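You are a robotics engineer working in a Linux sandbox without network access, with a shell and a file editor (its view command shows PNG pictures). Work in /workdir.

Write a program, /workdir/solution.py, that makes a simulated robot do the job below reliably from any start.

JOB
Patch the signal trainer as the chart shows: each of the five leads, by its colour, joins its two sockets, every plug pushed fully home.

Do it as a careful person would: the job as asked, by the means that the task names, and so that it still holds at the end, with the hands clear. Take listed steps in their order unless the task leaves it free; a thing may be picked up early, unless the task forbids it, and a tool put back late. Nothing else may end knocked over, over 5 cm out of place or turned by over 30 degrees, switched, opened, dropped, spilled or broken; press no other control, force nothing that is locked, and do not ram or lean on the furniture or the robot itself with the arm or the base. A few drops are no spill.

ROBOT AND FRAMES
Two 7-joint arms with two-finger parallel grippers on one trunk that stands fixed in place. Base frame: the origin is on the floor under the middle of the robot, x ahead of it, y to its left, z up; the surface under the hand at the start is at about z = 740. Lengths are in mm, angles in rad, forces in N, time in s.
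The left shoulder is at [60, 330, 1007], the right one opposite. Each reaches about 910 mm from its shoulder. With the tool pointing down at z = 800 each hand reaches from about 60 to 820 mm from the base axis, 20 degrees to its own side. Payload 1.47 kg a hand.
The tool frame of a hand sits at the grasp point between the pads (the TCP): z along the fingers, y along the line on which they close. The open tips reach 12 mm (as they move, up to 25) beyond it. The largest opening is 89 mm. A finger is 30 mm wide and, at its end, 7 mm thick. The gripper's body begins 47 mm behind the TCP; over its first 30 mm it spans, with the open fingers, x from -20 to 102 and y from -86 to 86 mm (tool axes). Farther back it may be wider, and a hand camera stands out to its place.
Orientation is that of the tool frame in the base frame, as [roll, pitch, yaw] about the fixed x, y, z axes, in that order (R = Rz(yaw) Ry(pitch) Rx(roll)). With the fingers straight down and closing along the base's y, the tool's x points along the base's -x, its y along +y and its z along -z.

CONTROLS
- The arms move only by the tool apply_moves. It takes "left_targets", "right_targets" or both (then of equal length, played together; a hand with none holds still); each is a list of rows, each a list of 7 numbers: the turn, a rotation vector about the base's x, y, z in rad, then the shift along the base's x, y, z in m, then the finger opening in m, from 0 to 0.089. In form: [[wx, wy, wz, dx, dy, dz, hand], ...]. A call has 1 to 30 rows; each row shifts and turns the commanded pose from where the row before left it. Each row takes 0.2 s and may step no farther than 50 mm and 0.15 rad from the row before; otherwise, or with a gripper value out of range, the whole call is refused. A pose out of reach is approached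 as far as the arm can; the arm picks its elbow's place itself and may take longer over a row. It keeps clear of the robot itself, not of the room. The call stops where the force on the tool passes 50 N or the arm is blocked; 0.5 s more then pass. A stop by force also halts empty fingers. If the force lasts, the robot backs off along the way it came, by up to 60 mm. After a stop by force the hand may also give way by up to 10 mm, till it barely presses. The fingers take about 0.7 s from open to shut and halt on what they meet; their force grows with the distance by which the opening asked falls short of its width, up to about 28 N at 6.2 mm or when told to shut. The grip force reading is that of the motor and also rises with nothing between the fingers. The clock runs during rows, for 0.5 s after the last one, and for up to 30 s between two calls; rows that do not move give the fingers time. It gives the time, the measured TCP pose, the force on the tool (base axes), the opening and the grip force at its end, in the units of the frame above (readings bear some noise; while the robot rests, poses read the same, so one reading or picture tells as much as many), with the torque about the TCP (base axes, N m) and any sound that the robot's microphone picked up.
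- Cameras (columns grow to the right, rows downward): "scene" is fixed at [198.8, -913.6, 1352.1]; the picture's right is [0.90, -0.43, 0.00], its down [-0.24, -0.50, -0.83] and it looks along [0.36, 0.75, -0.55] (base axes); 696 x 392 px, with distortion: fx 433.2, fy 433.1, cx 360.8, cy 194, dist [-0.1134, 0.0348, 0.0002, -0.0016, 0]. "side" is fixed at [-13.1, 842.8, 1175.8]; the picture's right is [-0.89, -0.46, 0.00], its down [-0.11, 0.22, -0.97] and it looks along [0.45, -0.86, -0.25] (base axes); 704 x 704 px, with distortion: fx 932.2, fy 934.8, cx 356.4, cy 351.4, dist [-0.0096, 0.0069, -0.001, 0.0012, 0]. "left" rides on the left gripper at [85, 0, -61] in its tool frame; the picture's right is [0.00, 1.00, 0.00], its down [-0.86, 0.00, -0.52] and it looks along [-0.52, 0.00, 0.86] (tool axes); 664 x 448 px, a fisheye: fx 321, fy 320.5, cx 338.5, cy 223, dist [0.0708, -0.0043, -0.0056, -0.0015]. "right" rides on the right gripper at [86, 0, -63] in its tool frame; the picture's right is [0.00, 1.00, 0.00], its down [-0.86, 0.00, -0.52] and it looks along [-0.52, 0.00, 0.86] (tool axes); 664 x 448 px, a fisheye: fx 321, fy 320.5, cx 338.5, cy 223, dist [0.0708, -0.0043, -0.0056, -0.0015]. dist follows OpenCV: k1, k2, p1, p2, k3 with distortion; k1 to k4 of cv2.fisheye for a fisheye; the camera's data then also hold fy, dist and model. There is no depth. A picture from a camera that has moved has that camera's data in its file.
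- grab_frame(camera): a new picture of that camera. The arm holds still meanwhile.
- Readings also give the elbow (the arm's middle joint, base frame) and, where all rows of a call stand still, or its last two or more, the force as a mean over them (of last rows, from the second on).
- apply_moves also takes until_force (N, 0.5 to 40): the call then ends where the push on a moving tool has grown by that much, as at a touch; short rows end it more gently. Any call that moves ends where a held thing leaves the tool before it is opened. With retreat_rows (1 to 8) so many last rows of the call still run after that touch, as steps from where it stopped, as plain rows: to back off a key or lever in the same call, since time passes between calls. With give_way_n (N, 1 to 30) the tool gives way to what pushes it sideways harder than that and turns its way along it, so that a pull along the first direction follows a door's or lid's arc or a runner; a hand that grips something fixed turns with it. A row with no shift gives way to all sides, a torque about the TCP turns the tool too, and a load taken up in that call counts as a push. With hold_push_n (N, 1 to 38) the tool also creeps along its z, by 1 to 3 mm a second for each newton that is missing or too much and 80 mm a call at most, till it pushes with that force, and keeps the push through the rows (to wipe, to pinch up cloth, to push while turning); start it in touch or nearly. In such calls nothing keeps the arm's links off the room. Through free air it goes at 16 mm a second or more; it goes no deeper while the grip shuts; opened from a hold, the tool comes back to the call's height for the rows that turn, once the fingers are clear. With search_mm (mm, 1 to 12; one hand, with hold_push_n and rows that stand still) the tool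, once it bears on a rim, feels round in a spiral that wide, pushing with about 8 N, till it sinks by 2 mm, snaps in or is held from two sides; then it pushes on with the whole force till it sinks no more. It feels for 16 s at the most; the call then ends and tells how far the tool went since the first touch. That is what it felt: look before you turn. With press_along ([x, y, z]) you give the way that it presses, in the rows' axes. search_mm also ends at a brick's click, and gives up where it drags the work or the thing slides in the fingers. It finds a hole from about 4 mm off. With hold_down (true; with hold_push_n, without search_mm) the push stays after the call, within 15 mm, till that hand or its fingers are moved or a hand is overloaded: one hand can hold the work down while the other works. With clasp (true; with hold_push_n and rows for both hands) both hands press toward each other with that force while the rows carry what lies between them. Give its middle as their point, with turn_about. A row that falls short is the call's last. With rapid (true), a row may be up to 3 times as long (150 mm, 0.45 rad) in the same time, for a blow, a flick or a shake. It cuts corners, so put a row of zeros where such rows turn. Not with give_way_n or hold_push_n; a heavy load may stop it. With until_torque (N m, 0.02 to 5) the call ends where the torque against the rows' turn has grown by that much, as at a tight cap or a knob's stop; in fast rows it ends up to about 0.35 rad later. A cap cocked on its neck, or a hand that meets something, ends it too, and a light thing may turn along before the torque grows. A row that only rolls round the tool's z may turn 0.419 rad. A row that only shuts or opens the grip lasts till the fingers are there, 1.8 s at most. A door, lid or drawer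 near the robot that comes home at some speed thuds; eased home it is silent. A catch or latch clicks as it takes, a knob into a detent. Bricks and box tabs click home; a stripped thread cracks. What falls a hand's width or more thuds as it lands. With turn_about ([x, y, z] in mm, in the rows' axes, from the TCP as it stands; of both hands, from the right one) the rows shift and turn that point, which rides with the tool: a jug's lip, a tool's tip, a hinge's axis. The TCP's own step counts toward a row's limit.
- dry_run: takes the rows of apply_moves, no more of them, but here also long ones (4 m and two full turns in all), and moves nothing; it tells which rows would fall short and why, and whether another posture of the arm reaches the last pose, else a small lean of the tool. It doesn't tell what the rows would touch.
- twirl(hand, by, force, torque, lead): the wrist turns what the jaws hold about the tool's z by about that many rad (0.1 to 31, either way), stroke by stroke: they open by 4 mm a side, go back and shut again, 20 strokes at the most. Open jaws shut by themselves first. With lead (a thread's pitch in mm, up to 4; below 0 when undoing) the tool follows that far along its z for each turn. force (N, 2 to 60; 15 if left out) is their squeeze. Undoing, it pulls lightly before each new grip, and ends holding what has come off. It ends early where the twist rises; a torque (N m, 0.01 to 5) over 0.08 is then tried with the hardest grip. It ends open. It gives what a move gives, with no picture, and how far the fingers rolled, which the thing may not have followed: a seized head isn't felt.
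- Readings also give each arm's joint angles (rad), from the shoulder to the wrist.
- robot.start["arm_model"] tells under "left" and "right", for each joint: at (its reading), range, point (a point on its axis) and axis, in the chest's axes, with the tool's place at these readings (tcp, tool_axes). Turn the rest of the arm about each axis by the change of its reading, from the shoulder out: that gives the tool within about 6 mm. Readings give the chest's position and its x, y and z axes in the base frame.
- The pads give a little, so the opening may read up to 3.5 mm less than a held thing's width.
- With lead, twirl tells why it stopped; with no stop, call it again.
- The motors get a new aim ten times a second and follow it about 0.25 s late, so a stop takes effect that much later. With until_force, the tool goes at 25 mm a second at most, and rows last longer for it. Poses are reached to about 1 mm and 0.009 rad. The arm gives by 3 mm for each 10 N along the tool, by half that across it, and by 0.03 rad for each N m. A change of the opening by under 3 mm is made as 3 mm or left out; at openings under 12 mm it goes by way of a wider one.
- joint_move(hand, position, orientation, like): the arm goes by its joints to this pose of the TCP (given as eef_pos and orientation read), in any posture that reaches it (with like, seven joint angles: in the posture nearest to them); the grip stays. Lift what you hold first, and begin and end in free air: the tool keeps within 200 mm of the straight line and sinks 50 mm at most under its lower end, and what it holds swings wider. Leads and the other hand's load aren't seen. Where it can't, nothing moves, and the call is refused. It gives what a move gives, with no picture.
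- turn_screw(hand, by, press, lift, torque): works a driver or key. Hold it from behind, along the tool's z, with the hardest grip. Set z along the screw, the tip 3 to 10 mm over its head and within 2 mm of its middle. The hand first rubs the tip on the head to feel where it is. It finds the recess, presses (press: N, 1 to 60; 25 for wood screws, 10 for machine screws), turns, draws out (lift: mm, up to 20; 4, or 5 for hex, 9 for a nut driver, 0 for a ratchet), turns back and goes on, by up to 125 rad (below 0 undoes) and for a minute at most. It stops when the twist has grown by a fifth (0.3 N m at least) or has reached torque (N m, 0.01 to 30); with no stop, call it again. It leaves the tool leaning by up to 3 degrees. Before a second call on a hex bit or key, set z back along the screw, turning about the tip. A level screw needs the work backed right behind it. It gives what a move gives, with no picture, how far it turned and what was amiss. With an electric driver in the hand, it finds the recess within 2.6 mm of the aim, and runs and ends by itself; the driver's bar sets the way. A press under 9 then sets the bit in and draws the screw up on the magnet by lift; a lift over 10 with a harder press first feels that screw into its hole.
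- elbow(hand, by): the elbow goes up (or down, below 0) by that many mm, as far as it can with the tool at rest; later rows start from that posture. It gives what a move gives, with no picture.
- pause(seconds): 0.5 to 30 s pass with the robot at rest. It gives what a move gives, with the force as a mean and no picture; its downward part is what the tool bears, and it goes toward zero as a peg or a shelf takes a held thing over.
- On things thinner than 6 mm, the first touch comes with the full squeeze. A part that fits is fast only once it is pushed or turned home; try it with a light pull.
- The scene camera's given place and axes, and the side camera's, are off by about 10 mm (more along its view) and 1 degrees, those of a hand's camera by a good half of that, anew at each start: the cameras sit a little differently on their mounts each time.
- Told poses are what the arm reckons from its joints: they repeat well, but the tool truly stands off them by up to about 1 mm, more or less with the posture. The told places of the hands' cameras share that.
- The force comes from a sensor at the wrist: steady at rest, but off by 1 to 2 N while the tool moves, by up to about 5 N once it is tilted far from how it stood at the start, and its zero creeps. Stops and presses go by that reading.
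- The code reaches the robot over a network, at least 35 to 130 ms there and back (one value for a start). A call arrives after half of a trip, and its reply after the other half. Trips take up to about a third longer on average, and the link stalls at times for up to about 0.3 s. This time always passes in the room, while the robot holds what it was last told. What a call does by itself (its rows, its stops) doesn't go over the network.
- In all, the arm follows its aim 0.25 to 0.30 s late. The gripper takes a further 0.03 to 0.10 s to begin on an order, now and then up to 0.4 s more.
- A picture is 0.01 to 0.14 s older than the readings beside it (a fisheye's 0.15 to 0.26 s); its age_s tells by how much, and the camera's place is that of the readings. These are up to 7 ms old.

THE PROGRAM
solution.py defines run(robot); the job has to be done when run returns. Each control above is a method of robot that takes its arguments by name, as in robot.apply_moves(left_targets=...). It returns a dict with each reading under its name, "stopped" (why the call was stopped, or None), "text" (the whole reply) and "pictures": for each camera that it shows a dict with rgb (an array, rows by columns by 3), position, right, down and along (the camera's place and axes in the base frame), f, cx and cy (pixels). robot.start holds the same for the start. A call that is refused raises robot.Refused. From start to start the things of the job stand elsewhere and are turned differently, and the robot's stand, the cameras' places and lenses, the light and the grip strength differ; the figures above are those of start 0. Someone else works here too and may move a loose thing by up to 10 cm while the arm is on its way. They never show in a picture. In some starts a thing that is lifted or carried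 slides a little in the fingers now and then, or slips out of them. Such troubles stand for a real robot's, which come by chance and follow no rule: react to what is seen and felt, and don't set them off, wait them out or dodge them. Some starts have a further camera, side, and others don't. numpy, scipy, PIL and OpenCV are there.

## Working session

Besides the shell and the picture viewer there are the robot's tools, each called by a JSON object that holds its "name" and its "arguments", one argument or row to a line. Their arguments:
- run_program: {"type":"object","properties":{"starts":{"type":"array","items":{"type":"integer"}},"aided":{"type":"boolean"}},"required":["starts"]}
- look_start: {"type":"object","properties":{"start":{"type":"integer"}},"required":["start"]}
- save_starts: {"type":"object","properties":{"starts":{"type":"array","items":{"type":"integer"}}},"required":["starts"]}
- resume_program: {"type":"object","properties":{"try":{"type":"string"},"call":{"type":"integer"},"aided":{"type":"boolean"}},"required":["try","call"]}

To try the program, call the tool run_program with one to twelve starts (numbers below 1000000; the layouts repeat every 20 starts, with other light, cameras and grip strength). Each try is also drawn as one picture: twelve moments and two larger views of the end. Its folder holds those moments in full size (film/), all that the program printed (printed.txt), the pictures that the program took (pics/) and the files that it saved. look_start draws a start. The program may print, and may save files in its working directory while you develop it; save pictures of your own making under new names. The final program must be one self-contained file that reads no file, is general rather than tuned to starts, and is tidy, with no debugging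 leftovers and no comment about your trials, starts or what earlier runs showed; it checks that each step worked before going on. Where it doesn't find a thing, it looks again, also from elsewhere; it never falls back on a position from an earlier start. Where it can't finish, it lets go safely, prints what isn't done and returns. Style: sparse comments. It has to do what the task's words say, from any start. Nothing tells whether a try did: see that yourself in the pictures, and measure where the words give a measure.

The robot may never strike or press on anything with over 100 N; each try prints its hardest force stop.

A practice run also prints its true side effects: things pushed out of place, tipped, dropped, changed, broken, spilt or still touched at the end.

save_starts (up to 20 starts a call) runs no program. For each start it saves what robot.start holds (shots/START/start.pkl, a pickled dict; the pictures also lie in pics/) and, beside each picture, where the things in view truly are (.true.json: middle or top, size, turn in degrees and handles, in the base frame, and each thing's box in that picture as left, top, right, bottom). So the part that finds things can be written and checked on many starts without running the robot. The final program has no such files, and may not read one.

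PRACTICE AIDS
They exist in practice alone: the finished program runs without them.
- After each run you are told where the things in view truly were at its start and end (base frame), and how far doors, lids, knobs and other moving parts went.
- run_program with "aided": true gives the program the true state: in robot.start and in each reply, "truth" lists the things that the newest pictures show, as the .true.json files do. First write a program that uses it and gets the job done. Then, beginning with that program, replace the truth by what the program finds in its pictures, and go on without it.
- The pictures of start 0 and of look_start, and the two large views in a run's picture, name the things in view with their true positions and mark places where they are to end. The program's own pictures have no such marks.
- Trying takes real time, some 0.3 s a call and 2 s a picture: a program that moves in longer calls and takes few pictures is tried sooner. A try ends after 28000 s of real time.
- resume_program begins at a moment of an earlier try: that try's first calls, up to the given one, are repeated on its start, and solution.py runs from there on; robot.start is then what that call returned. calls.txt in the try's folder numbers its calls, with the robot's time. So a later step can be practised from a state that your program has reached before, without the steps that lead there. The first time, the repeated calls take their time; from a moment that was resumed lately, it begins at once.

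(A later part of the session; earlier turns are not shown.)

```bash
cd /workdir; ls runs/035_start20019 runs/035_start20020; grep -n -B14 -A6 "50 N" runs/035_start20020/log.txt | cut -c1-250
```

```text
runs/035_start20019:
calls.txt
film
film.png
log.pkl
log.txt
pics
printed.txt
solution.py

runs/035_start20020:
calls.txt
film
film.png
log.pkl
log.txt
pics
printed.txt
solution.py
84- > patch_one  blue[505.6 -99.3 747. ]@69/0.93 2
85-   > aim  blue[505.6 -99.3 747. ]@69/0.93
86-     < plan = Grip(sq=False,turn=-90,lean=0,w=54,z=773.6,held=None)  
87-     #50 t90 r n9 [ 503.6 -104.7  885. ] F [ 0.4  0.4 -0.3] w 54.5 J [ 0.7 -0.2 -2.3]  
88-     #51 PIC 13 aim
89-     < plan = Grip(sq=False,turn=-90,lean=0,w=54,z=773.6,held=None)  
90-   < aim = [blue[507.2 -99.3 747. ]@69/0.94, Grip(sq=False,turn=-90,lean=0,w=54,z=773.6,held=None)]  
91-   > take  Grip(sq=False,turn=-90,lean=0,w=54,z=773.6,held=None)
92-     #52 t92 r n3 [ 504.9 -104.8  885. ] F [-0.1  0.1 -0.1] w 54.5 J [ 0.7 -0.2 -2.3]  
93-     #53 t96 r n4 [ 505.3 -105.2  790.1] F [ 0.1  0.1 -0.2] w 54.5 J [ 0.7 -0.3 -2.4] {'until_force': 6} 
94-     #54 t97 r n1 [ 505.6 -104.9  789.4] F [0.5 0.1 0. ] w 54.5 J [ 0.7 -0.2 -2.4] {'until_force': 6} 
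95-     #55 t100 r n8 [ 504.5 -104.4  773.2] F [0.  0.2 0. ] w 54.5 J [ 0.7 -0.2 -2.4] {'until_force': 2.5} 
96-     #56 t101 r n3 [ 504.5 -104.5  773.3] F [-0.   0.1 -0. ] w 44.5 J [ 0.7 -0.2 -2.4]  
97-     #57 t102 r n3 [ 504.5 -104.6  773.3] F [-0.   0.1  0. ] w 40.5 J [ 0.7 -0.2 -2.4]  
98:     #58 t104 r n3 [ 504.9 -105.4  774.3] F [-0.2  0.1  1.1] w 35.5 J [ 0.7 -0.2 -2.4]  stops so far: 1, the hardest at 50 N | stopped in row 3 (right hand): the force on the tool passed its limit at 50 N (the readings are from after the stop); th
99:     #59 t105 r n3 [ 504.7 -105.   774.8] F [-0.5 -0.2  2. ] w 32.5 J [ 0.7 -0.2 -2.4]  stops so far: 1, the hardest at 50 N
100:     #60 t107 r n3 [ 504.6 -104.6  775.5] F [-0.5 -0.1  3.1] w 28.0 J [ 0.7 -0.2 -2.4]  stops so far: 1, the hardest at 50 N
101:     #61 t108 r n3 [ 504.8 -104.7  775.7] F [-0.3 -0.3  3.2] w 26.5 J [ 0.7 -0.2 -2.4]  stops so far: 1, the hardest at 50 N
102-   < take = True Grip(sq=False,turn=-90,lean=0,w=54,z=773.6,held=[-0.3  0.  27.1]) 
103:   #62 t111 r n2 [ 504.8 -105.   828.2] F [ 0.  -0.1 -0.5] w 26.5 J [ 0.7 -0.2 -2.4] {'until_force': 6} stops so far: 1, the hardest at 50 N
104:   #63 t114 r n2 [ 508.8 -139.7  885.2] F [ 0.2  0.1 -0.5] w 26.5 J [ 0.7 -0.3 -2.4] {'until_force': 6} stops so far: 1, the hardest at 50 N
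105-   > set_down  Grip(sq=False,turn=-90,lean=0,w=54,z=773.6,held=[-0.3  0.  27.1])
106-     < free_spot = blue[ 443.2 -139.3  747. ]@69/0.00  
107:     #64 t115 r n1 [ 508.9 -139.4  885.1] F [ 0.1  0.  -0.5] w 26.5 J [ 0.7 -0.3 -2.4] {'until_force': 6} stops so far: 1, the hardest at 50 N
108:     #65 t119 r n4 [ 443.1 -139.   885. ] F [ 0.1  0.  -0.4] w 26.5 J [ 0.7 -0.2 -2.3] {'until_force': 6} stops so far: 1, the hardest at 50 N
109:     #66 t123 r n3 [ 442.  -139.5  791.5] F [ 0.2  0.1 -0.3] w 26.5 J [ 0.7 -0.2 -2.3] {'until_force': 6} stops so far: 1, the hardest at 50 N
110:     #67 t126 r n10 [ 442.5 -139.4  775.8] F [ 0.2  0.  -0.2] w 26.5 J [ 0.7 -0.2 -2.4] {'until_force': 2.5} stops so far: 1, the hardest at 50 N | stopped in row 8 (right hand): the force on the tool changed by as much as was asked; the commande
111-   < set_down = None  
112:   #68 t127 r n3 [ 443.5 -139.2  775.9] F [ 0.1  0.  -0.1] w 35.2 J [ 0.7 -0.2 -2.4]  stops so far: 1, the hardest at 50 N
113:   #69 t132 r n3 [ 442.2 -138.5  885.4] F [ 0.   0.  -0.5] w 35.2 J [ 0.7 -0.2 -2.3] {'until_force': 6} stops so far: 1, the hardest at 50 N
114- < patch_one = None  
115- > survey 
116:   #70 t134 r n8 [ 449.9 -293.1 1040. ] F [-0.5 -0.2  0.2] w 24.0 J [ 0.5 -0.5 -2.9]  stops so far: 1, the hardest at 50 N
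117-   #71 PIC 14 survey
118-   < track_panel = [0, 1, 10, 11, 2, 3, 4, 6, 7] [ 574.  -278.1  785.3] 7.08  
119- < survey = None [white[ 308.1 -417.3  747. ]@-94/0.97, green[ 399.9 -461.2  747. ]@-93/0.97, green[418.3 -92.1 747. ]@85/0.96, white[328.1 -45.2 747. ]@88/0.95, blue[ 440.5 -139.1  747. ]@67/0.95, red[476.1 -67.4 747. ]@90/0.92, red[ 497.4 -435.
120- < choose = [blue[ 440.5 -139.1  747. ]@67/0.95, 2]  
121- > patch_one  blue[ 440.5 -139.1  747. ]@67/0.95 2
122-   > aim  blue[ 440.5 -139.1  747. ]@67/0.95
123-     < plan = Grip(sq=True,turn=0,lean=4,w=24,z=767.3,held=None)  
124:     #72 t142 r n30 [ 438.5 -188.2  920. ] F [ 0.   0.2 -0.3] w 24.0 J [0.1 0.2 1.2]  stops so far: 1, the hardest at 50 N
125:     #73 t145 r n11 [ 434.7 -156.5  883.9] F [ 0.1 -0.  -0.3] w 24.0 J [0.1 0.3 2.3]  stops so far: 1, the hardest at 50 N
126-     #74 PIC 15 aim
127-     < plan = Grip(sq=True,turn=0,lean=4,w=24,z=767.3,held=None)  
128-   < aim = [blue[ 441.4 -139.   747. ]@67/0.98, Grip(sq=True,turn=0,lean=4,w=24,z=767.3,held=None)]  
129-   > take  Grip(sq=True,turn=0,lean=4,w=24,z=767.3,held=None)
130:     #75 t146 r n3 [ 434.7 -155.4  884.9] F [-0.   0.  -0.3] w 24.0 J [0.1 0.3 2.3]  stops so far: 1, the hardest at 50 N
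131:     #76 t151 r n4 [ 436.6 -148.7  782.9] F [ 0.  -0.1 -0.2] w 24.0 J [0.1 0.3 2.4] {'until_force': 6} stops so far: 1, the hardest at 50 N
132:     #77 t152 r n1 [ 437.6 -148.7  783.1] F [-0.1  0.1 -0.1] w 24.0 J [0.1 0.3 2.4] {'until_force': 6} stops so far: 1, the hardest at 50 N
133:     #78 t154 r n8 [ 438.2 -148.   767.1] F [ 0.  -0.2 -0.2] w 24.0 J [0.1 0.3 2.4] {'until_force': 2.5} stops so far: 1, the hardest at 50 N
134:     #79 t156 r n3 [ 438.2 -148.   767. ] F [-0.1 -0.1 -0.1] w 14.5 J [0.1 0.3 2.4]  stops so far: 1, the hardest at 50 N
135-   < take = True Grip(sq=True,turn=0,lean=4,w=24,z=767.3,held=[-8.2  0.  20.5]) 
136:   #80 t159 r n2 [ 436.2 -151.9  830.4] F [-0.1 -0.1 -0.6] w 14.5 J [0.1 0.3 2.3] {'until_force': 6} stops so far: 1, the hardest at 50 N
137:   #81 t162 r n2 [ 440.3 -183.7  885. ] F [-0.3  0.2 -0.8] w 14.5 J [0.1 0.3 2.2] {'until_force': 6} stops so far: 1, the hardest at 50 N
138-   > insert  Grip(sq=True,turn=0,lean=4,w=24,z=767.3,held=[-8.2  0.  20.5]) 2
139-     > line_up  Grip(sq=True,turn=0,lean=4,w=24,z=767.3,held=[-8.2  0.  20.5]) 2
140:       #82 t168 r n30 [ 485.4 -168.4  884.9] F [-0.3 -0.1 -0.6] w 14.8 J [ 0.1  0.3 -1.7] {'until_force': 6} stops so far: 1, the hardest at 50 N
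141:       #83 t171 r n10 [ 496.8 -164.4  885. ] F [-0.1 -0.1 -0.4] w 14.8 J [ 0.1  0.3 -2.8] {'until_force': 6} stops so far: 1, the hardest at 50 N
142-       #84 PIC 16 line_up
143:       #85 t176 r n5 [ 499.  -164.1  805.9] F [-0.1 -0.1 -0.2] w 14.5 J [ 0.1  0.3 -2.8] {'until_force': 6} stops so far: 1, the hardest at 50 N
144-       #86 PIC 17 line_up
145-       < track_panel = [6, 7, 0, 1, 2, 4, 5, 9] [ 575.7 -277.7  785.3] 6.87  
146:       #87 t178 r n4 [ 516.1 -161.5  805.8] F [ 0.1 -0.1 -0.4] w 14.5 J [ 0.1  0.3 -2.8] {'until_force': 6} stops so far: 1, the hardest at 50 N
147-       #88 PIC 18 line_up
148-       < track_panel = [5, 6, 7, 0, 1, 2, 4] [ 575.8 -277.8  785.3] 6.82  
149:       #89 t179 r n2 [ 520.3 -161.5  805.5] F [-0.1 -0.1 -0.5] w 14.5 J [ 0.1  0.3 -2.8]  stops so far: 1, the hardest at 50 N
150:       #90 t180 r n2 [ 520.3 -161.5  805.6] F [-0.1 -0.2 -0.4] w 14.5 J [ 0.1  0.3 -2.8]  stops so far: 1, the hardest at 50 N
151:       #91 t181 r n2 [ 519.  -160.9  806.5] F [ 0.   0.  -0.4] w 14.5 J [ 0.1  0.3 -2.8]  stops so far: 1, the hardest at 50 N
152-     < line_up = True  
153-     > enter  Grip(sq=True,turn=0,lean=4,w=24,z=767.3,held=[-8.2  0.  20.5])
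154:       #92 t183 r n8 [ 528.3 -160.1  805.9] F [-2.6 -2.   1. ] w 14.5 J [ 0.1  0.3 -2.8] {'until_force': 7} stops so far: 1, the hardest at 50 N
155-     < enter = True  
156-     > push_home  Grip(sq=True,turn=0,lean=4,w=24,z=767.3,held=[-8.2  0.  20.5]) [ 0.   0.  -0.4]
157:       #93 t185 r n4 [ 534.  -159.4  806.1] F [-7.2 -3.1  3. ] w 14.5 J [ 0.1  0.3 -2.8]  stops so far: 1, the hardest at 50 N
158:       #94 t186 r n3 [ 534.4 -159.4  806.1] F [-8.2 -2.1  1.8] w 14.5 J [ 0.1  0.3 -2.8]  stops so far: 1, the hardest at 50 N
159:       #95 t188 r n7 [ 538.  -158.9  806.1] F [-3.5 -0.3 -1.9] w 14.5 J [ 0.1  0.3 -2.8]  heard: snap | stops so far: 1, the hardest at 50 N
160:       #96 t189 r n3 [ 538.4 -158.8  806.1] F [-8.6 -2.2  1.5] w 14.5 J [ 0.1  0.3 -2.8]  stops so far: 1, the hardest at 50 N
161:       #97 t191 r n7 [ 538.4 -158.9  806. ] F [-10.9  -1.8   2. ] w 14.5 J [ 0.1  0.3 -2.8]  stops so far: 1, the hardest at 50 N
162:       #98 t192 r n2 [ 538.3 -158.9  805.8] F [-2.7 -1.6 -1.1] w 14.5 J [ 0.1  0.3 -2.8]  stops so far: 1, the hardest at 50 N
163-     < push_home = None True 
164:     #99 t194 r n3 [ 539.5 -158.2  807. ] F [-0.4 -0.4 -0.5] w 24.5 J [ 0.1  0.3 -2.8]  stops so far: 1, the hardest at 50 N
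165:     #100 t198 r n2 [ 534.3 -158.4  884.6] F [-0.1 -0.1 -0.3] w 24.5 J [ 0.   0.3 -2.8] {'until_force': 6} stops so far: 1, the hardest at 50 N
166-     > secure  2 True
167:       #101 t199 r n2 [ 534.2 -158.5  884.3] F [-0.1 -0.1 -0.3] w 24.5 J [ 0.   0.3 -2.8]  stops so far: 1, the hardest at 50 N
168-       #102 PIC 19 secure
169-       < track_panel = [0, 4, 5, 6, 7, 8, 9, 1, 3, 10] [ 575.7 -277.9  785.3] 6.96  
170-       < standing_proud 2 = 0.00  
171-     < secure = None  
172-   < insert = None  
173- < patch_one = None  
174- > survey 
175:   #103 t201 r n8 [ 451.  -292.7 1041.2] F [-0.7 -0.2  0.1] w 24.5 J [-0.1  0.2 -3. ]  stops so far: 1, the hardest at 50 N
176-   #104 PIC 20 survey
177-   < track_panel = [0, 1, 6, 10, 11, 3, 4, 7] [ 574.4 -277.3  785.3] 6.91  
178- < survey = None [green[418.4 -91.5 747. ]@85/0.96, green[ 400.1 -460.9  747. ]@-93/0.96, white[ 308.1 -417.2  747. ]@-94/0.94, white[327.9 -44.  747. ]@87/0.94, red[ 497.5 -435.2  747. ]@-87/0.92, red[476.3 -66.4 747. ]@90/0.92, yellow[412.9   8
179- < choose = [red[ 497.5 -435.2  747. ]@-87/0.92, 7]  
180- > patch_one  red[ 497.5 -435.2  747. ]@-87/0.92 7
181-   > aim  red[ 497.5 -435.2  747. ]@-87/0.92
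182-     < plan = Grip(sq=True,turn=0,lean=4,w=24,z=767.3,held=None)  
183:     #105 t206 r n15 [ 496.9 -417.5  884.5] F [ 0.1 -0.2 -0.3] w 24.5 J [-0.3  0.1 -1.7]  stops so far: 1, the hardest at 50 N
184-     #106 PIC 21 aim
185-     < plan = Grip(sq=True,turn=0,lean=4,w=24,z=767.3,held=None)  
186-   < aim = [red[ 498.3 -435.1  747. ]@-87/0.96, Grip(sq=True,turn=0,lean=4,w=24,z=767.3,held=None)]  
187-   > take  Grip(sq=True,turn=0,lean=4,w=24,z=767.3,held=None)
188:     #107 t207 r n3 [ 497.7 -418.7  884.6] F [-0.1 -0.  -0.3] w 24.5 J [-0.3  0.1 -1.7]  stops so far: 1, the hardest at 50 N
189:     #108 t212 r n4 [ 497.  -424.4  784.1] F [ 0.  -0.1 -0.1] w 24.5 J [-0.3  0.1 -1.7] {'until_force': 6} stops so far: 1, the hardest at 50 N
190:     #109 t213 r n1 [ 498.1 -424.5  783. ] F [ 0.  -0.1 -0.1] w 24.5 J [-0.3  0.1 -1.7] {'until_force': 6} stops so far: 1, the hardest at 50 N
191:     #110 t215 r n8 [ 498.  -425.6  767.9] F [-0.1 -0.1 -0.2] w 24.5 J [-0.3  0.1 -1.7] {'until_force': 2.5} stops so far: 1, the hardest at 50 N
192:     #111 t216 r n3 [ 497.9 -425.6  767.9] F [-0.  -0.1 -0.2] w 14.5 J [-0.3  0.1 -1.7]  stops so far: 1, the hardest at 50 N
193-   < take = True Grip(sq=True,turn=0,lean=4,w=24,z=767.3,held=[-8.1 -0.  21.5]) 
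194:   #112 t220 r n2 [ 497.8 -421.5  829.7] F [-0.1 -0.2 -0.5] w 14.5 J [-0.3  0.1 -1.7] {'until_force': 6} stops so far: 1, the hardest at 50 N
195:   #113 t223 r n2 [ 493.2 -386.9  885. ] F [-0.2 -0.3 -0.5] w 14.5 J [-0.2  0.1 -1.7] {'until_force': 6} stops so far: 1, the hardest at 50 N
196-   > insert  Grip(sq=True,turn=0,lean=4,w=24,z=767.3,held=[-8.1 -0.  21.5]) 7
197-     > line_up  Grip(sq=True,turn=0,lean=4,w=24,z=767.3,held=[-8.1 -0.  21.5]) 7
198:       #114 t228 r n14 [ 521.3 -336.3  884.8] F [ 0.  -0.2 -0.6] w 14.5 J [ 1.7 -1.5 -2.6] {'until_force': 6} stops so far: 1, the hardest at 50 N
199-       #115 PIC 22 line_up
200:       #116 t233 r n5 [ 520.3 -336.8  806.9] F [ 0.1 -0.2 -0.4] w 14.5 J [ 1.8 -1.8 -2.5] {'until_force': 6} stops so far: 1, the hardest at 50 N
201-       #117 PIC 23 line_up
202-       < track_panel = [3, 11, 0, 1, 4, 5, 6, 7, 9, 10] [ 575.5 -277.6  785.3] 7.00  
203:       #118 t235 r n4 [ 536.2 -335.6  806.9] F [-0.  -0.2 -0.4] w 14.5 J [ 1.9 -1.8 -2.6] {'until_force': 6} stops so far: 1, the hardest at 50 N
204-       #119 PIC 24 line_up
205-       < track_panel = [3, 4, 10, 11, 1, 5, 6, 7, 9] [ 575.3 -277.6  785.3] 7.00  
206:       #120 t236 r n2 [ 540.8 -335.1  807. ] F [ 0.  -0.2 -0.4] w 14.5 J [ 1.9 -1.8 -2.6]  stops so far: 1, the hardest at 50 N
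207:       #121 t237 r n2 [ 540.7 -335.1  807. ] F [ 0.  -0.2 -0.4] w 14.5 J [ 1.9 -1.8 -2.6]  stops so far: 1, the hardest at 50 N
208-     < line_up = True  
209-     > enter  Grip(sq=True,turn=0,lean=4,w=24,z=767.3,held=[-8.1 -0.  21.5])
210:       #122 t239 r n8 [ 548.2 -334.1  806.4] F [-0.6 -0.5 -0.3] w 14.5 J [ 1.9 -1.8 -2.6] {'until_force': 7} stops so far: 1, the hardest at 50 N | stopped in row 8 (right hand): the force on the tool changed by as much as was asked; the commande
211-     < enter = True  
212-     > push_home  Grip(sq=True,turn=0,lean=4,w=24,z=767.3,held=[-8.1 -0.  21.5]) [ 0.  -0.2 -0.4]
213:       #123 t241 r n5 [ 553.6 -333.5  806.6] F [-7.7 -1.7  2.2] w 14.5 J [ 1.9 -1.8 -2.6]  stops so far: 1, the hardest at 50 N
214:       #124 t242 r n3 [ 554.1 -333.4  806.7] F [-10.  -2.   3.] w 14.5 J [ 1.9 -1.8 -2.6]  stops so far: 1, the hardest at 50 N
215:       #125 t244 r n7 [ 555.3 -333.3  806.8] F [-9.8 -1.2  1.6] w 14.5 J [ 1.9 -1.8 -2.6]  stops so far: 1, the hardest at 50 N
216:       #126 t246 r n7 [ 556.  -333.5  806.8] F [-11.2  -1.1   1.5] w 14.5 J [ 1.9 -1.8 -2.6]  stops so far: 1, the hardest at 50 N
217:       #127 t248 r n7 [ 558.7 -333.2  806.9] F [-8.8 -1.1  0.3] w 14.5 J [ 2.  -1.8 -2.6]  heard: snap | stops so far: 1, the hardest at 50 N
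218:       #128 t250 r n7 [ 559.7 -332.8  806.9] F [-11.1  -1.6   1.2] w 14.5 J [ 2.  -1.8 -2.6]  stops so far: 1, the hardest at 50 N
219:       #129 t253 r n7 [ 559.8 -332.7  806.8] F [-14.2  -2.2   0.5] w 14.5 J [ 2.  -1.9 -2.6]  stops so far: 1, the hardest at 50 N
220:       #130 t254 r n2 [ 559.6 -332.7  806.4] F [-2.4 -0.1 -2.9] w 14.5 J [ 2.  -1.8 -2.6]  stops so far: 1, the hardest at 50 N
221-     < push_home = None True 
222:     #131 t255 r n3 [ 560.5 -333.   807.4] F [-0.5 -0.1 -0.9] w 24.5 J [ 2.  -1.8 -2.6]  stops so far: 1, the hardest at 50 N
223:     #132 t259 r n2 [ 556.  -333.5  884.8] F [ 0.  -0.1 -0.3] w 24.5 J [ 1.8 -1.6 -2.7] {'until_force': 6} stops so far: 1, the hardest at 50 N
224-     > secure  7 True
225:       #133 t260 r n2 [ 556.1 -333.3  885. ] F [ 0.  -0.1 -0.3] w 24.5 J [ 1.8 -1.6 -2.7]  stops so far: 1, the hardest at 50 N
226-       #134 PIC 25 secure
227-       < track_panel = [0, 1, 3, 4, 5, 7, 9, 10, 11, 6] [ 575.1 -277.8  785.3] 7.02  
228-       < standing_proud 7 = 0.00  
229-     < secure = None  
230-   < insert = None  
231- < patch_one = None  
232- > survey 
233:   #135 t262 r n7 [ 451.1 -293.2 1039.8] F [-0.8 -0.2  0.2] w 24.5 J [ 1.7 -1.3 -2.5]  stops so far: 1, the hardest at 50 N
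234-   #136 PIC 26 survey
235:   #137 t265 r n0 [ 450.9 -292.9 1039.5] F [-0.2 -0.2  0. ] w 24.5 J [ 0.4 -0.3 -3. ] {'hand': 'right'} stops so far: 1, the hardest at 50 N
< truncated lines 173-450 >
...#297 t617 r n2 [ 536.  -300.8  807.4] F [-0.1 -0.2 -0.4] w 14.5 J [ 0.3 -0.3  3. ]  stops so far: 1, the hardest at 50 N
514-     < line_up = True  
515-     > enter  Grip(sq=True,turn=0,lean=4,w=24,z=767.3,held=[-8.2  0.  21.5])
516:       #298 t619 r n8 [ 544.5 -299.8  807.2] F [-5.2 -1.3  2. ] w 14.5 J [ 0.3 -0.3  3. ] {'until_force': 7} stops so far: 1, the hardest at 50 N
517-     < enter = True  
518-     > push_home  Grip(sq=True,turn=0,lean=4,w=24,z=767.3,held=[-8.2  0.  21.5]) [-0.1 -0.2 -0.4]
519:       #299 t620 r n5 [ 550.2 -299.2  807.4] F [-8.5 -0.8  3.5] w 14.5 J [ 0.3 -0.3  3. ]  stops so far: 1, the hardest at 50 N
520:       #300 t623 r n7 [ 551.7 -298.5  807.2] F [-7.5 -0.8  1.6] w 14.5 J [ 0.6 -0.6  2.9]  stops so far: 1, the hardest at 50 N
521:       #301 t624 r n3 [ 551.8 -298.5  807.2] F [-11.7  -1.6   3.9] w 14.5 J [ 0.6 -0.6  2.9]  stops so far: 1, the hardest at 50 N
522:       #302 t626 r n7 [ 555.4 -298.4  807.3] F [-7.4 -0.4 -0.1] w 14.5 J [ 0.6 -0.6  2.8]  heard: snap | stops so far: 1, the hardest at 50 N
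523:       #303 t627 r n3 [ 555.4 -298.3  807.3] F [-10.5  -1.5   1.5] w 14.5 J [ 0.6 -0.6  2.8]  stops so far: 1, the hardest at 50 N
524:       #304 t629 r n7 [ 556.  -298.   807.4] F [-11.8  -1.2   0.5] w 14.5 J [ 0.7 -0.6  2.8]  stops so far: 1, the hardest at 50 N
525:       #305 t630 r n2 [ 555.8 -297.9  807.1] F [-4.4 -1.2 -0.3] w 14.5 J [ 0.7 -0.6  2.8]  stops so far: 1, the hardest at 50 N
526-     < push_home = None True 
527:     #306 t632 r n3 [ 555.8 -297.9  807.1] F [-0.1 -0.1 -0.3] w 24.5 J [ 0.7 -0.6  2.8]  stops so far: 1, the hardest at 50 N
528:     #307 t636 r n2 [ 553.5 -297.8  886.2] F [ 0.  -0.2 -0.2] w 24.5 J [ 0.8 -0.7  3. ] {'until_force': 6} stops so far: 1, the hardest at 50 N
529-     > secure  6 True
530:       #308 t637 r n2 [ 553.3 -297.7  885.8] F [ 0.1 -0.1 -0.3] w 24.5 J [ 0.8 -0.7  3. ]  stops so far: 1, the hardest at 50 N
531-       #309 PIC 55 secure
532-       < track_panel = [0, 1, 3, 4, 6, 8, 9, 10, 11] [ 575.6 -277.8  785.3] 7.01  
533-       < standing_proud 6 = 0.50  
534-     < secure = None  
535-   < insert = None  
536- < patch_one = None  
537- > survey 
538:   #310 t639 r n7 [ 450.7 -294.1 1039.7] F [-0.8 -0.   0.3] w 24.5 J [ 0.8 -0.7  3. ]  stops so far: 1, the hardest at 50 N
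539-   #311 PIC 56 survey
540-   < track_panel = [0, 1, 5, 8, 9, 10, 11] [ 575.7 -277.6  785.3] 6.85  
541- < survey = None [white[328. -43. 747.]@87/0.95, white[ 308.1 -417.3  747. ]@-94/0.95] 
542- < choose = [white[ 308.1 -417.3  747. ]@-94/0.95, 11]  
543- > patch_one  white[ 308.1 -417.3  747. ]@-94/0.95 11
544-   > aim  white[ 308.1 -417.3  747. ]@-94/0.95
545-     < plan = Grip(sq=True,turn=0,lean=4,w=24,z=767.3,held=None)  
546:     #312 t646 r n30 [ 325.  -385.8  901.6] F [ 0.1 -0.1 -0.2] w 24.5 J [ 1.1 -1.  -0.3]  stops so far: 1, the hardest at 50 N
547:     #313 t648 r n6 [ 308.8 -398.8  883.4] F [ 0.1 -0.  -0.2] w 24.5 J [ 1.1 -1.  -0.8]  stops so far: 1, the hardest at 50 N
548-     #314 PIC 57 aim
549-     < plan = Grip(sq=True,turn=0,lean=4,w=24,z=767.3,held=None)  
550-   < aim = [white[ 309.5 -416.3  747. ]@-93/0.99, Grip(sq=True,turn=0,lean=4,w=24,z=767.3,held=None)]  
551-   > take  Grip(sq=True,turn=0,lean=4,w=24,z=767.3,held=None)
552:     #315 t650 r n3 [ 309.8 -399.   884.7] F [-0.  -0.1 -0.2] w 24.5 J [ 1.1 -1.  -0.8]  stops so far: 1, the hardest at 50 N
553:     #316 t655 r n4 [ 310.1 -405.2  783.5] F [-0.1 -0.2 -0.4] w 24.5 J [ 1.  -1.4 -0.8] {'until_force': 6} stops so far: 1, the hardest at 50 N
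554:     #317 t656 r n1 [ 310.1 -406.5  783.3] F [ 0.1 -0.2 -0.1] w 24.5 J [ 1.  -1.4 -0.8] {'until_force': 6} stops so far: 1, the hardest at 50 N
555:     #318 t658 r n8 [ 310.6 -406.8  767.1] F [ 0.   0.  -0.1] w 24.5 J [ 1.  -1.5 -0.8] {'until_force': 2.5} stops so far: 1, the hardest at 50 N
556:     #319 t659 r n3 [ 310.6 -406.8  767.2] F [-0.  -0.  -0.1] w 14.5 J [ 1.  -1.5 -0.8]  stops so far: 1, the hardest at 50 N
557-   < take = True Grip(sq=True,turn=0,lean=4,w=24,z=767.3,held=[-8.2 -0.  20.7]) 
558:   #320 t662 r n2 [ 310.7 -402.6  830.4] F [ 0.  -0.1 -0.6] w 14.5 J [ 1.  -1.2 -0.8] {'until_force': 6} stops so far: 1, the hardest at 50 N
559:   #321 t666 r n2 [ 306.3 -368.7  884.5] F [ 0.   0.  -0.5] w 14.5 J [ 1.1 -1.  -0.7] {'until_force': 6} stops so far: 1, the hardest at 50 N
560-   > insert  Grip(sq=True,turn=0,lean=4,w=24,z=767.3,held=[-8.2 -0.  20.7]) 11
561-     > line_up  Grip(sq=True,turn=0,lean=4,w=24,z=767.3,held=[-8.2 -0.  20.7]) 11
562:       #322 t677 r n15 [ 539.2 -476.5  884.7] F [ 0.  -0.2 -0.5] w 14.5 J [ 1.6 -1.3 -2.7] {'until_force': 6} stops so far: 1, the hardest at 50 N
563-       #323 PIC 58 line_up
564:       #324 t682 r n5 [ 538.4 -476.3  806.1] F [ 0.  -0.2 -0.5] w 14.5 J [ 1.6 -1.4 -2.7] {'until_force': 6} stops so far: 1, the hardest at 50 N
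565-       #325 PIC 59 line_up
566-       < track_panel = [6, 7, 11, 10] [ 575.7 -277.3  785.3] 6.93  
567:       #326 t684 r n4 [ 554.  -473.5  805.9] F [-0.  -0.3 -0.3] w 14.5 J [ 1.7 -1.4 -2.7] {'until_force': 6} stops so far: 1, the hardest at 50 N
568-       #327 PIC 60 line_up
569-       < track_panel = [6, 7, 11, 10] [ 575.5 -277.3  785.3] 7.13  
570:       #328 t685 r n2 [ 557.3 -473.   805.7] F [-0.1 -0.1 -0.5] w 14.5 J [ 1.7 -1.5 -2.7]  stops so far: 1, the hardest at 50 N
571:       #329 t686 r n2 [ 558.2 -473.2  806. ] F [-0.1 -0.2 -0.5] w 14.5 J [ 1.7 -1.5 -2.7]  stops so far: 1, the hardest at 50 N
572-     < line_up = True  
573-     > enter  Grip(sq=True,turn=0,lean=4,w=24,z=767.3,held=[-8.2 -0.  20.7])
574:       #330 t688 r n8 [ 567.3 -472.2  806. ] F [-3.5 -0.8  0.6] w 14.5 J [ 1.7 -1.4 -2.7] {'until_force': 7} stops so far: 1, the hardest at 50 N
575-     < enter = True  
576-     > push_home  Grip(sq=True,turn=0,lean=4,w=24,z=767.3,held=[-8.2 -0.  20.7]) [-0.1 -0.2 -0.5]
577:       #331 t690 r n4 [ 572.2 -471.8  806. ] F [-9.1 -1.3  1.7] w 14.5 J [ 1.7 -1.4 -2.7]  stops so far: 1, the hardest at 50 N
578:       #332 t692 r n7 [ 573.7 -471.8  805.9] F [-9.2 -1.8  0.5] w 14.5 J [ 1.7 -1.5 -2.7]  stops so far: 1, the hardest at 50 N
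579:       #333 t694 r n7 [ 576.1 -471.4  806. ] F [-6.2 -1.  -0.2] w 14.5 J [ 1.7 -1.5 -2.7]  heard: snap | stops so far: 1, the hardest at 50 N
580:       #334 t695 r n3 [ 576.2 -471.4  806. ] F [-9.4 -1.1  0.4] w 14.5 J [ 1.7 -1.5 -2.7]  stops so far: 1, the hardest at 50 N
581:       #335 t697 r n7 [ 577.8 -471.4  806.1] F [-12.5  -1.6   1.1] w 14.5 J [ 1.7 -1.5 -2.8]  stops so far: 1, the hardest at 50 N
582:       #336 t698 r n2 [ 577.6 -471.5  805.7] F [ 2.7 -0.7 -1.4] w 14.5 J [ 1.7 -1.5 -2.7]  stops so far: 1, the hardest at 50 N
583-     < push_home = None True 
584:     #337 t699 r n3 [ 577.1 -471.2  805.9] F [ 0.5 -0.3 -0.5] w 24.5 J [ 1.7 -1.5 -2.7]  stops so far: 1, the hardest at 50 N
585:     #338 t703 r n2 [ 571.4 -471.1  885.3] F [ 0.1 -0.3 -0.3] w 24.5 J [ 1.8 -1.3 -2.7] {'until_force': 6} stops so far: 1, the hardest at 50 N
586-     > secure  11 True
587:       #339 t704 r n2 [ 571.4 -471.2  885.2] F [ 0.  -0.4 -0.3] w 24.5 J [ 1.8 -1.3 -2.7]  stops so far: 1, the hardest at 50 N
588-       #340 PIC 61 secure
589-       < track_panel = [4, 5, 6, 7, 8, 9, 11, 10, 3] [ 575.  -277.7  785.3] 7.04  
590-       < standing_proud 11 = 1.00  
591-     < secure = None  
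592-   < insert = None  
593- < patch_one = None  
594- > survey 
595:   #341 t707 r n9 [ 451.3 -294.  1040. ] F [-0.5  0.  -0. ] w 24.5 J [ 2.  -1.1 -2.1]  stops so far: 1, the hardest at 50 N
596-   #342 PIC 62 survey
597:   #343 t710 r n0 [ 450.8 -293.7 1039.2] F [-0.4 -0.2 -0.3] w 24.5 J [ 0.6 -0.5 -2.9] {'hand': 'right'} stops so far: 1, the hardest at 50 N
598-   < track_panel = [0, 1, 3, 10, 11] [ 574.4 -277.4  785.3] 6.93  
599- < survey = None [white[ 370.8 -222.2  747. ]@100/0.98] 
600- < choose = [white[ 370.8 -222.2  747. ]@100/0.98, 10]  
601- > patch_one  white[ 370.8 -222.2  747. ]@100/0.98 10
602-   > aim  white[ 370.8 -222.2  747. ]@100/0.98
603-     < plan = Grip(sq=True,turn=0,lean=4,w=24,z=767.3,held=None)  
604:     #344 t716 r n30 [ 382.6 -246.4  904.6] F [ 0.6 -0.2 -0.1] w 24.5 J [-0.   0.3  1. ]  stops so far: 1, the hardest at 50 N
605:     #345 t718 r n6 [ 373.2 -240.   886.7] F [ 0.1 -0.3 -0.3] w 24.5 J [-0.1  0.3  1.4]  stops so far: 1, the hardest at 50 N
606-     #346 PIC 63 aim
607-     < plan = Grip(sq=True,turn=0,lean=4,w=24,z=767.3,held=None)  
608-   < aim = [white[ 372.1 -221.9  747. ]@101/0.97, Grip(sq=True,turn=0,lean=4,w=24,z=767.3,held=None)]  
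609-   > take  Grip(sq=True,turn=0,lean=4,w=24,z=767.3,held=None)
610:     #347 t720 r n3 [ 375.8 -239.   885.6] F [ 0.1 -0.4 -0.2] w 24.5 J [-0.1  0.3  1.4]  stops so far: 1, the hardest at 50 N
611:     #348 t725 r n4 [ 373.7 -232.   783.3] F [ 0.1 -0.4 -0.2] w 24.5 J [-0.1  0.4  1.4] {'until_force': 6} stops so far: 1, the hardest at 50 N
612:     #349 t726 r n1 [ 374.9 -231.9  783.1] F [-0.1 -0.3 -0.2] w 24.5 J [-0.1  0.4  1.5] {'until_force': 6} stops so far: 1, the hardest at 50 N
613:     #350 t728 r n8 [ 373.7 -231.7  766.2] F [ 0.1 -0.3 -0.2] w 24.5 J [-0.1  0.4  1.5] {'until_force': 2.5} stops so far: 1, the hardest at 50 N
614:     #351 t729 r n3 [ 373.7 -231.7  766.4] F [ 0.1 -0.2  0. ] w 14.5 J [-0.1  0.4  1.5]  stops so far: 1, the hardest at 50 N
615-   < take = True Grip(sq=True,turn=0,lean=4,w=24,z=767.3,held=[-8.6 -0.  20. ]) 
616:   #352 t732 r n2 [ 374.4 -235.5  830.9] F [ 0.3 -0.3 -0.7] w 14.5 J [-0.1  0.4  1.4] {'until_force': 6} stops so far: 1, the hardest at 50 N
617:   #353 t736 r n2 [ 378.1 -264.4  884.8] F [ 0.  -0.2 -0.6] w 14.5 J [-0.1  0.3  1.4] {'until_force': 6} stops so far: 1, the hardest at 50 N
618-   > insert  Grip(sq=True,turn=0,lean=4,w=24,z=767.3,held=[-8.6 -0.  20. ]) 10
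619-     > line_up  Grip(sq=True,turn=0,lean=4,w=24,z=767.3,held=[-8.6 -0.  20. ]) 10
620:       #354 t746 r n14 [ 533.1 -440.2  884.6] F [ 0.1 -0.1 -0.4] w 14.5 J [-0.4  0.2  2.8] {'until_force': 6} stops so far: 1, the hardest at 50 N
621-       #355 PIC 64 line_up
622:       #356 t751 r n5 [ 533.  -441.2  804.9] F [ 0.1 -0.3 -0.3] w 14.5 J [-0.4  0.2  2.8] {'until_force': 6} stops so far: 1, the hardest at 50 N
623-       #357 PIC 65 line_up
624-       < track_panel = [5, 6, 10, 3] [ 575.7 -277.5  785.3] 7.14  
625:       #358 t753 r n4 [ 549.8 -439.9  805.9] F [ 0.1 -0.3 -0.5] w 14.5 J [-0.4  0.2  2.8] {'until_force': 6} stops so far: 1, the hardest at 50 N
626-       #359 PIC 66 line_up
627-       < track_panel = [5, 6, 7, 10] [ 575.  -277.9  785.3] 7.25  
628:       #360 t754 r n2 [ 552.9 -439.4  804.6] F [ 0.1 -0.1 -0.5] w 14.5 J [-0.4  0.2  2.8]  stops so far: 1, the hardest at 50 N
629:       #361 t755 r n2 [ 552.6 -439.3  805.6] F [ 0.1 -0.2 -0.6] w 14.5 J [-0.4  0.2  2.8]  stops so far: 1, the hardest at 50 N
630:       #362 t756 r n2 [ 553.9 -439.5  804.5] F [ 0.1 -0.2 -0.5] w 14.5 J [-0.4  0.2  2.8]  stops so far: 1, the hardest at 50 N
631-     < line_up = True  
632-     > enter  Grip(sq=True,turn=0,lean=4,w=24,z=767.3,held=[-8.6 -0.  20. ])
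633:       #363 t758 r n8 [ 562.1 -438.3  805.1] F [-3.7 -1.5  1.4] w 14.5 J [-0.4  0.2  2.9] {'until_force': 7} stops so far: 1, the hardest at 50 N
634-     < enter = True  
635-     > push_home  Grip(sq=True,turn=0,lean=4,w=24,z=767.3,held=[-8.6 -0.  20. ]) [ 0.1 -0.2 -0.5]
636:       #364 t760 r n4 [ 567.9 -437.3  805.2] F [-5.9 -1.9  2.2] w 14.5 J [-0.4  0.2  2.9]  stops so far: 1, the hardest at 50 N
637:       #365 t761 r n3 [ 568.9 -437.5  805.1] F [-8.1 -0.8  3.3] w 14.5 J [-0.4  0.2  2.9]  stops so far: 1, the hardest at 50 N
638:       #366 t763 r n7 [ 570.  -437.4  805.2] F [-6.5 -1.   1.4] w 14.5 J [-0.4  0.2  2.9]  stops so far: 1, the hardest at 50 N
639:       #367 t764 r n3 [ 570.1 -437.5  805.4] F [-9.6 -1.8  1.6] w 14.5 J [-0.4  0.2  2.9]  stops so far: 1, the hardest at 50 N
640:       #368 t766 r n7 [ 573.7 -437.3  805.3] F [-6.3 -0.5  0.1] w 14.5 J [-0.4  0.2  2.8]  heard: snap | stops so far: 1, the hardest at 50 N
641:       #369 t768 r n3 [ 573.7 -437.3  805.4] F [-9.4 -1.7  1.5] w 14.5 J [-0.4  0.2  2.8]  stops so far: 1, the hardest at 50 N
642:       #370 t770 r n7 [ 574.4 -437.   805.5] F [-10.6  -1.2   0.8] w 14.5 J [-0.4  0.2  2.9]  stops so far: 1, the hardest at 50 N
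643:       #371 t771 r n2 [ 574.3 -437.   805.2] F [-5.1 -1.   1.7] w 14.5 J [-0.4  0.2  2.9]  stops so far: 1, the hardest at 50 N
644-     < push_home = None True 
645:     #372 t772 r n3 [ 574.3 -437.   805.2] F [-0.1 -0.3 -0.3] w 24.5 J [-0.4  0.2  2.9]  stops so far: 1, the hardest at 50 N
646:     #373 t776 r n2 [ 571.1 -436.3  886.1] F [ 0.2 -0.4 -0.5] w 24.5 J [-0.4  0.2  2.8] {'until_force': 6} stops so far: 1, the hardest at 50 N
647-     > secure  10 True
648:       #374 t777 r n2 [ 570.9 -436.2  885.7] F [ 0.2 -0.4 -0.5] w 24.5 J [-0.4  0.2  2.8]  stops so far: 1, the hardest at 50 N
649-       #375 PIC 67 secure
650-       < track_panel = [4, 5, 6, 7, 8, 10, 3] [ 575.3 -277.5  785.3] 7.03  
651-       < standing_proud 10 = 0.50  
652-     < secure = None  
653-   < insert = None  
654- < patch_one = None  
655- > survey 
656:   #376 t780 r n9 [ 451.3 -292.4 1039.7] F [-0.7  0.1 -0.2] w 24.5 J [-0.2  0.3  3. ]  stops so far: 1, the hardest at 50 N
657-   #377 PIC 68 survey
658-   < track_panel = [0, 1, 5, 8, 9, 10, 11] [ 574.8 -277.6  785.3] 6.97  
659- < survey = None [] 
660- > inspect 
661:   #378 t782 r n8 [ 517.7 -143.8  885.1] F [ 0.5  0.1 -0.6] w 24.5 J [-0.   0.4  3. ]  stops so far: 1, the hardest at 50 N
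662-   #379 PIC 69 inspect
663-   < track_panel = [3, 4, 5, 6] [ 575.7 -277.7  785.3] 7.15  
664-   < standing_proud 1 = -0.50  
665-   < standing_proud 2 = 0.00  
666:   #380 t785 r n6 [ 533.9 -265.7  885. ] F [-0.1 -0.6 -0.3] w 24.5 J [-0.2  0.3  3. ]  stops so far: 1, the hardest at 50 N
667-   #381 PIC 70 inspect
668-   < track_panel = [0, 1, 3, 7, 8, 9, 10, 11] [ 575.7 -277.6  785.3] 7.05  
669-   < standing_proud 4 = 1.00  
670-   < standing_proud 5 = 1.00  
671-   < standing_proud 6 = 0.50  
672:   #382 t787 r n5 [ 546.7 -369.4  885.1] F [ 0.1 -0.5 -0.3] w 24.5 J [-0.3  0.2  3. ]  stops so far: 1, the hardest at 50 N
673-   #383 PIC 71 inspect
674-   < track_panel = [1, 3, 4, 5, 6, 10, 11, 0] [ 575.4 -277.   785.3] 7.03  
675-   < standing_proud 7 = 0.50  
676-   < standing_proud 8 = 0.50  
677-   < standing_proud 9 = 0.50  
678:   #384 t789 r n5 [ 557.4 -455.1  884.5] F [ 0.1 -0.5 -0.4] w 24.5 J [-0.4  0.2  3. ]  stops so far: 1, the hardest at 50 N
679-   #385 PIC 72 inspect
680-   < track_panel = [5, 6, 7, 8, 9, 3] [ 575.8 -277.6  785.3] 7.12  
681-   < standing_proud 10 = 1.00  
682-   < standing_proud 11 = 1.00  
683- < inspect = None  
684: #386 t792 r n9 [ 377.5 -302.9 1020.3] F [-0.5  0.1 -0.1] w 24.5 J [-0.2  0.3  2.8]  stops so far: 1, the hardest at 50 N
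685- #387 PIC 73 work
686- END {1, 2, 4, 5, 6, 7, 8, 9, 10, 11} {'red': 2, 'blue': 3, 'yellow': 2, 'green': 2, 'white': 2}
```

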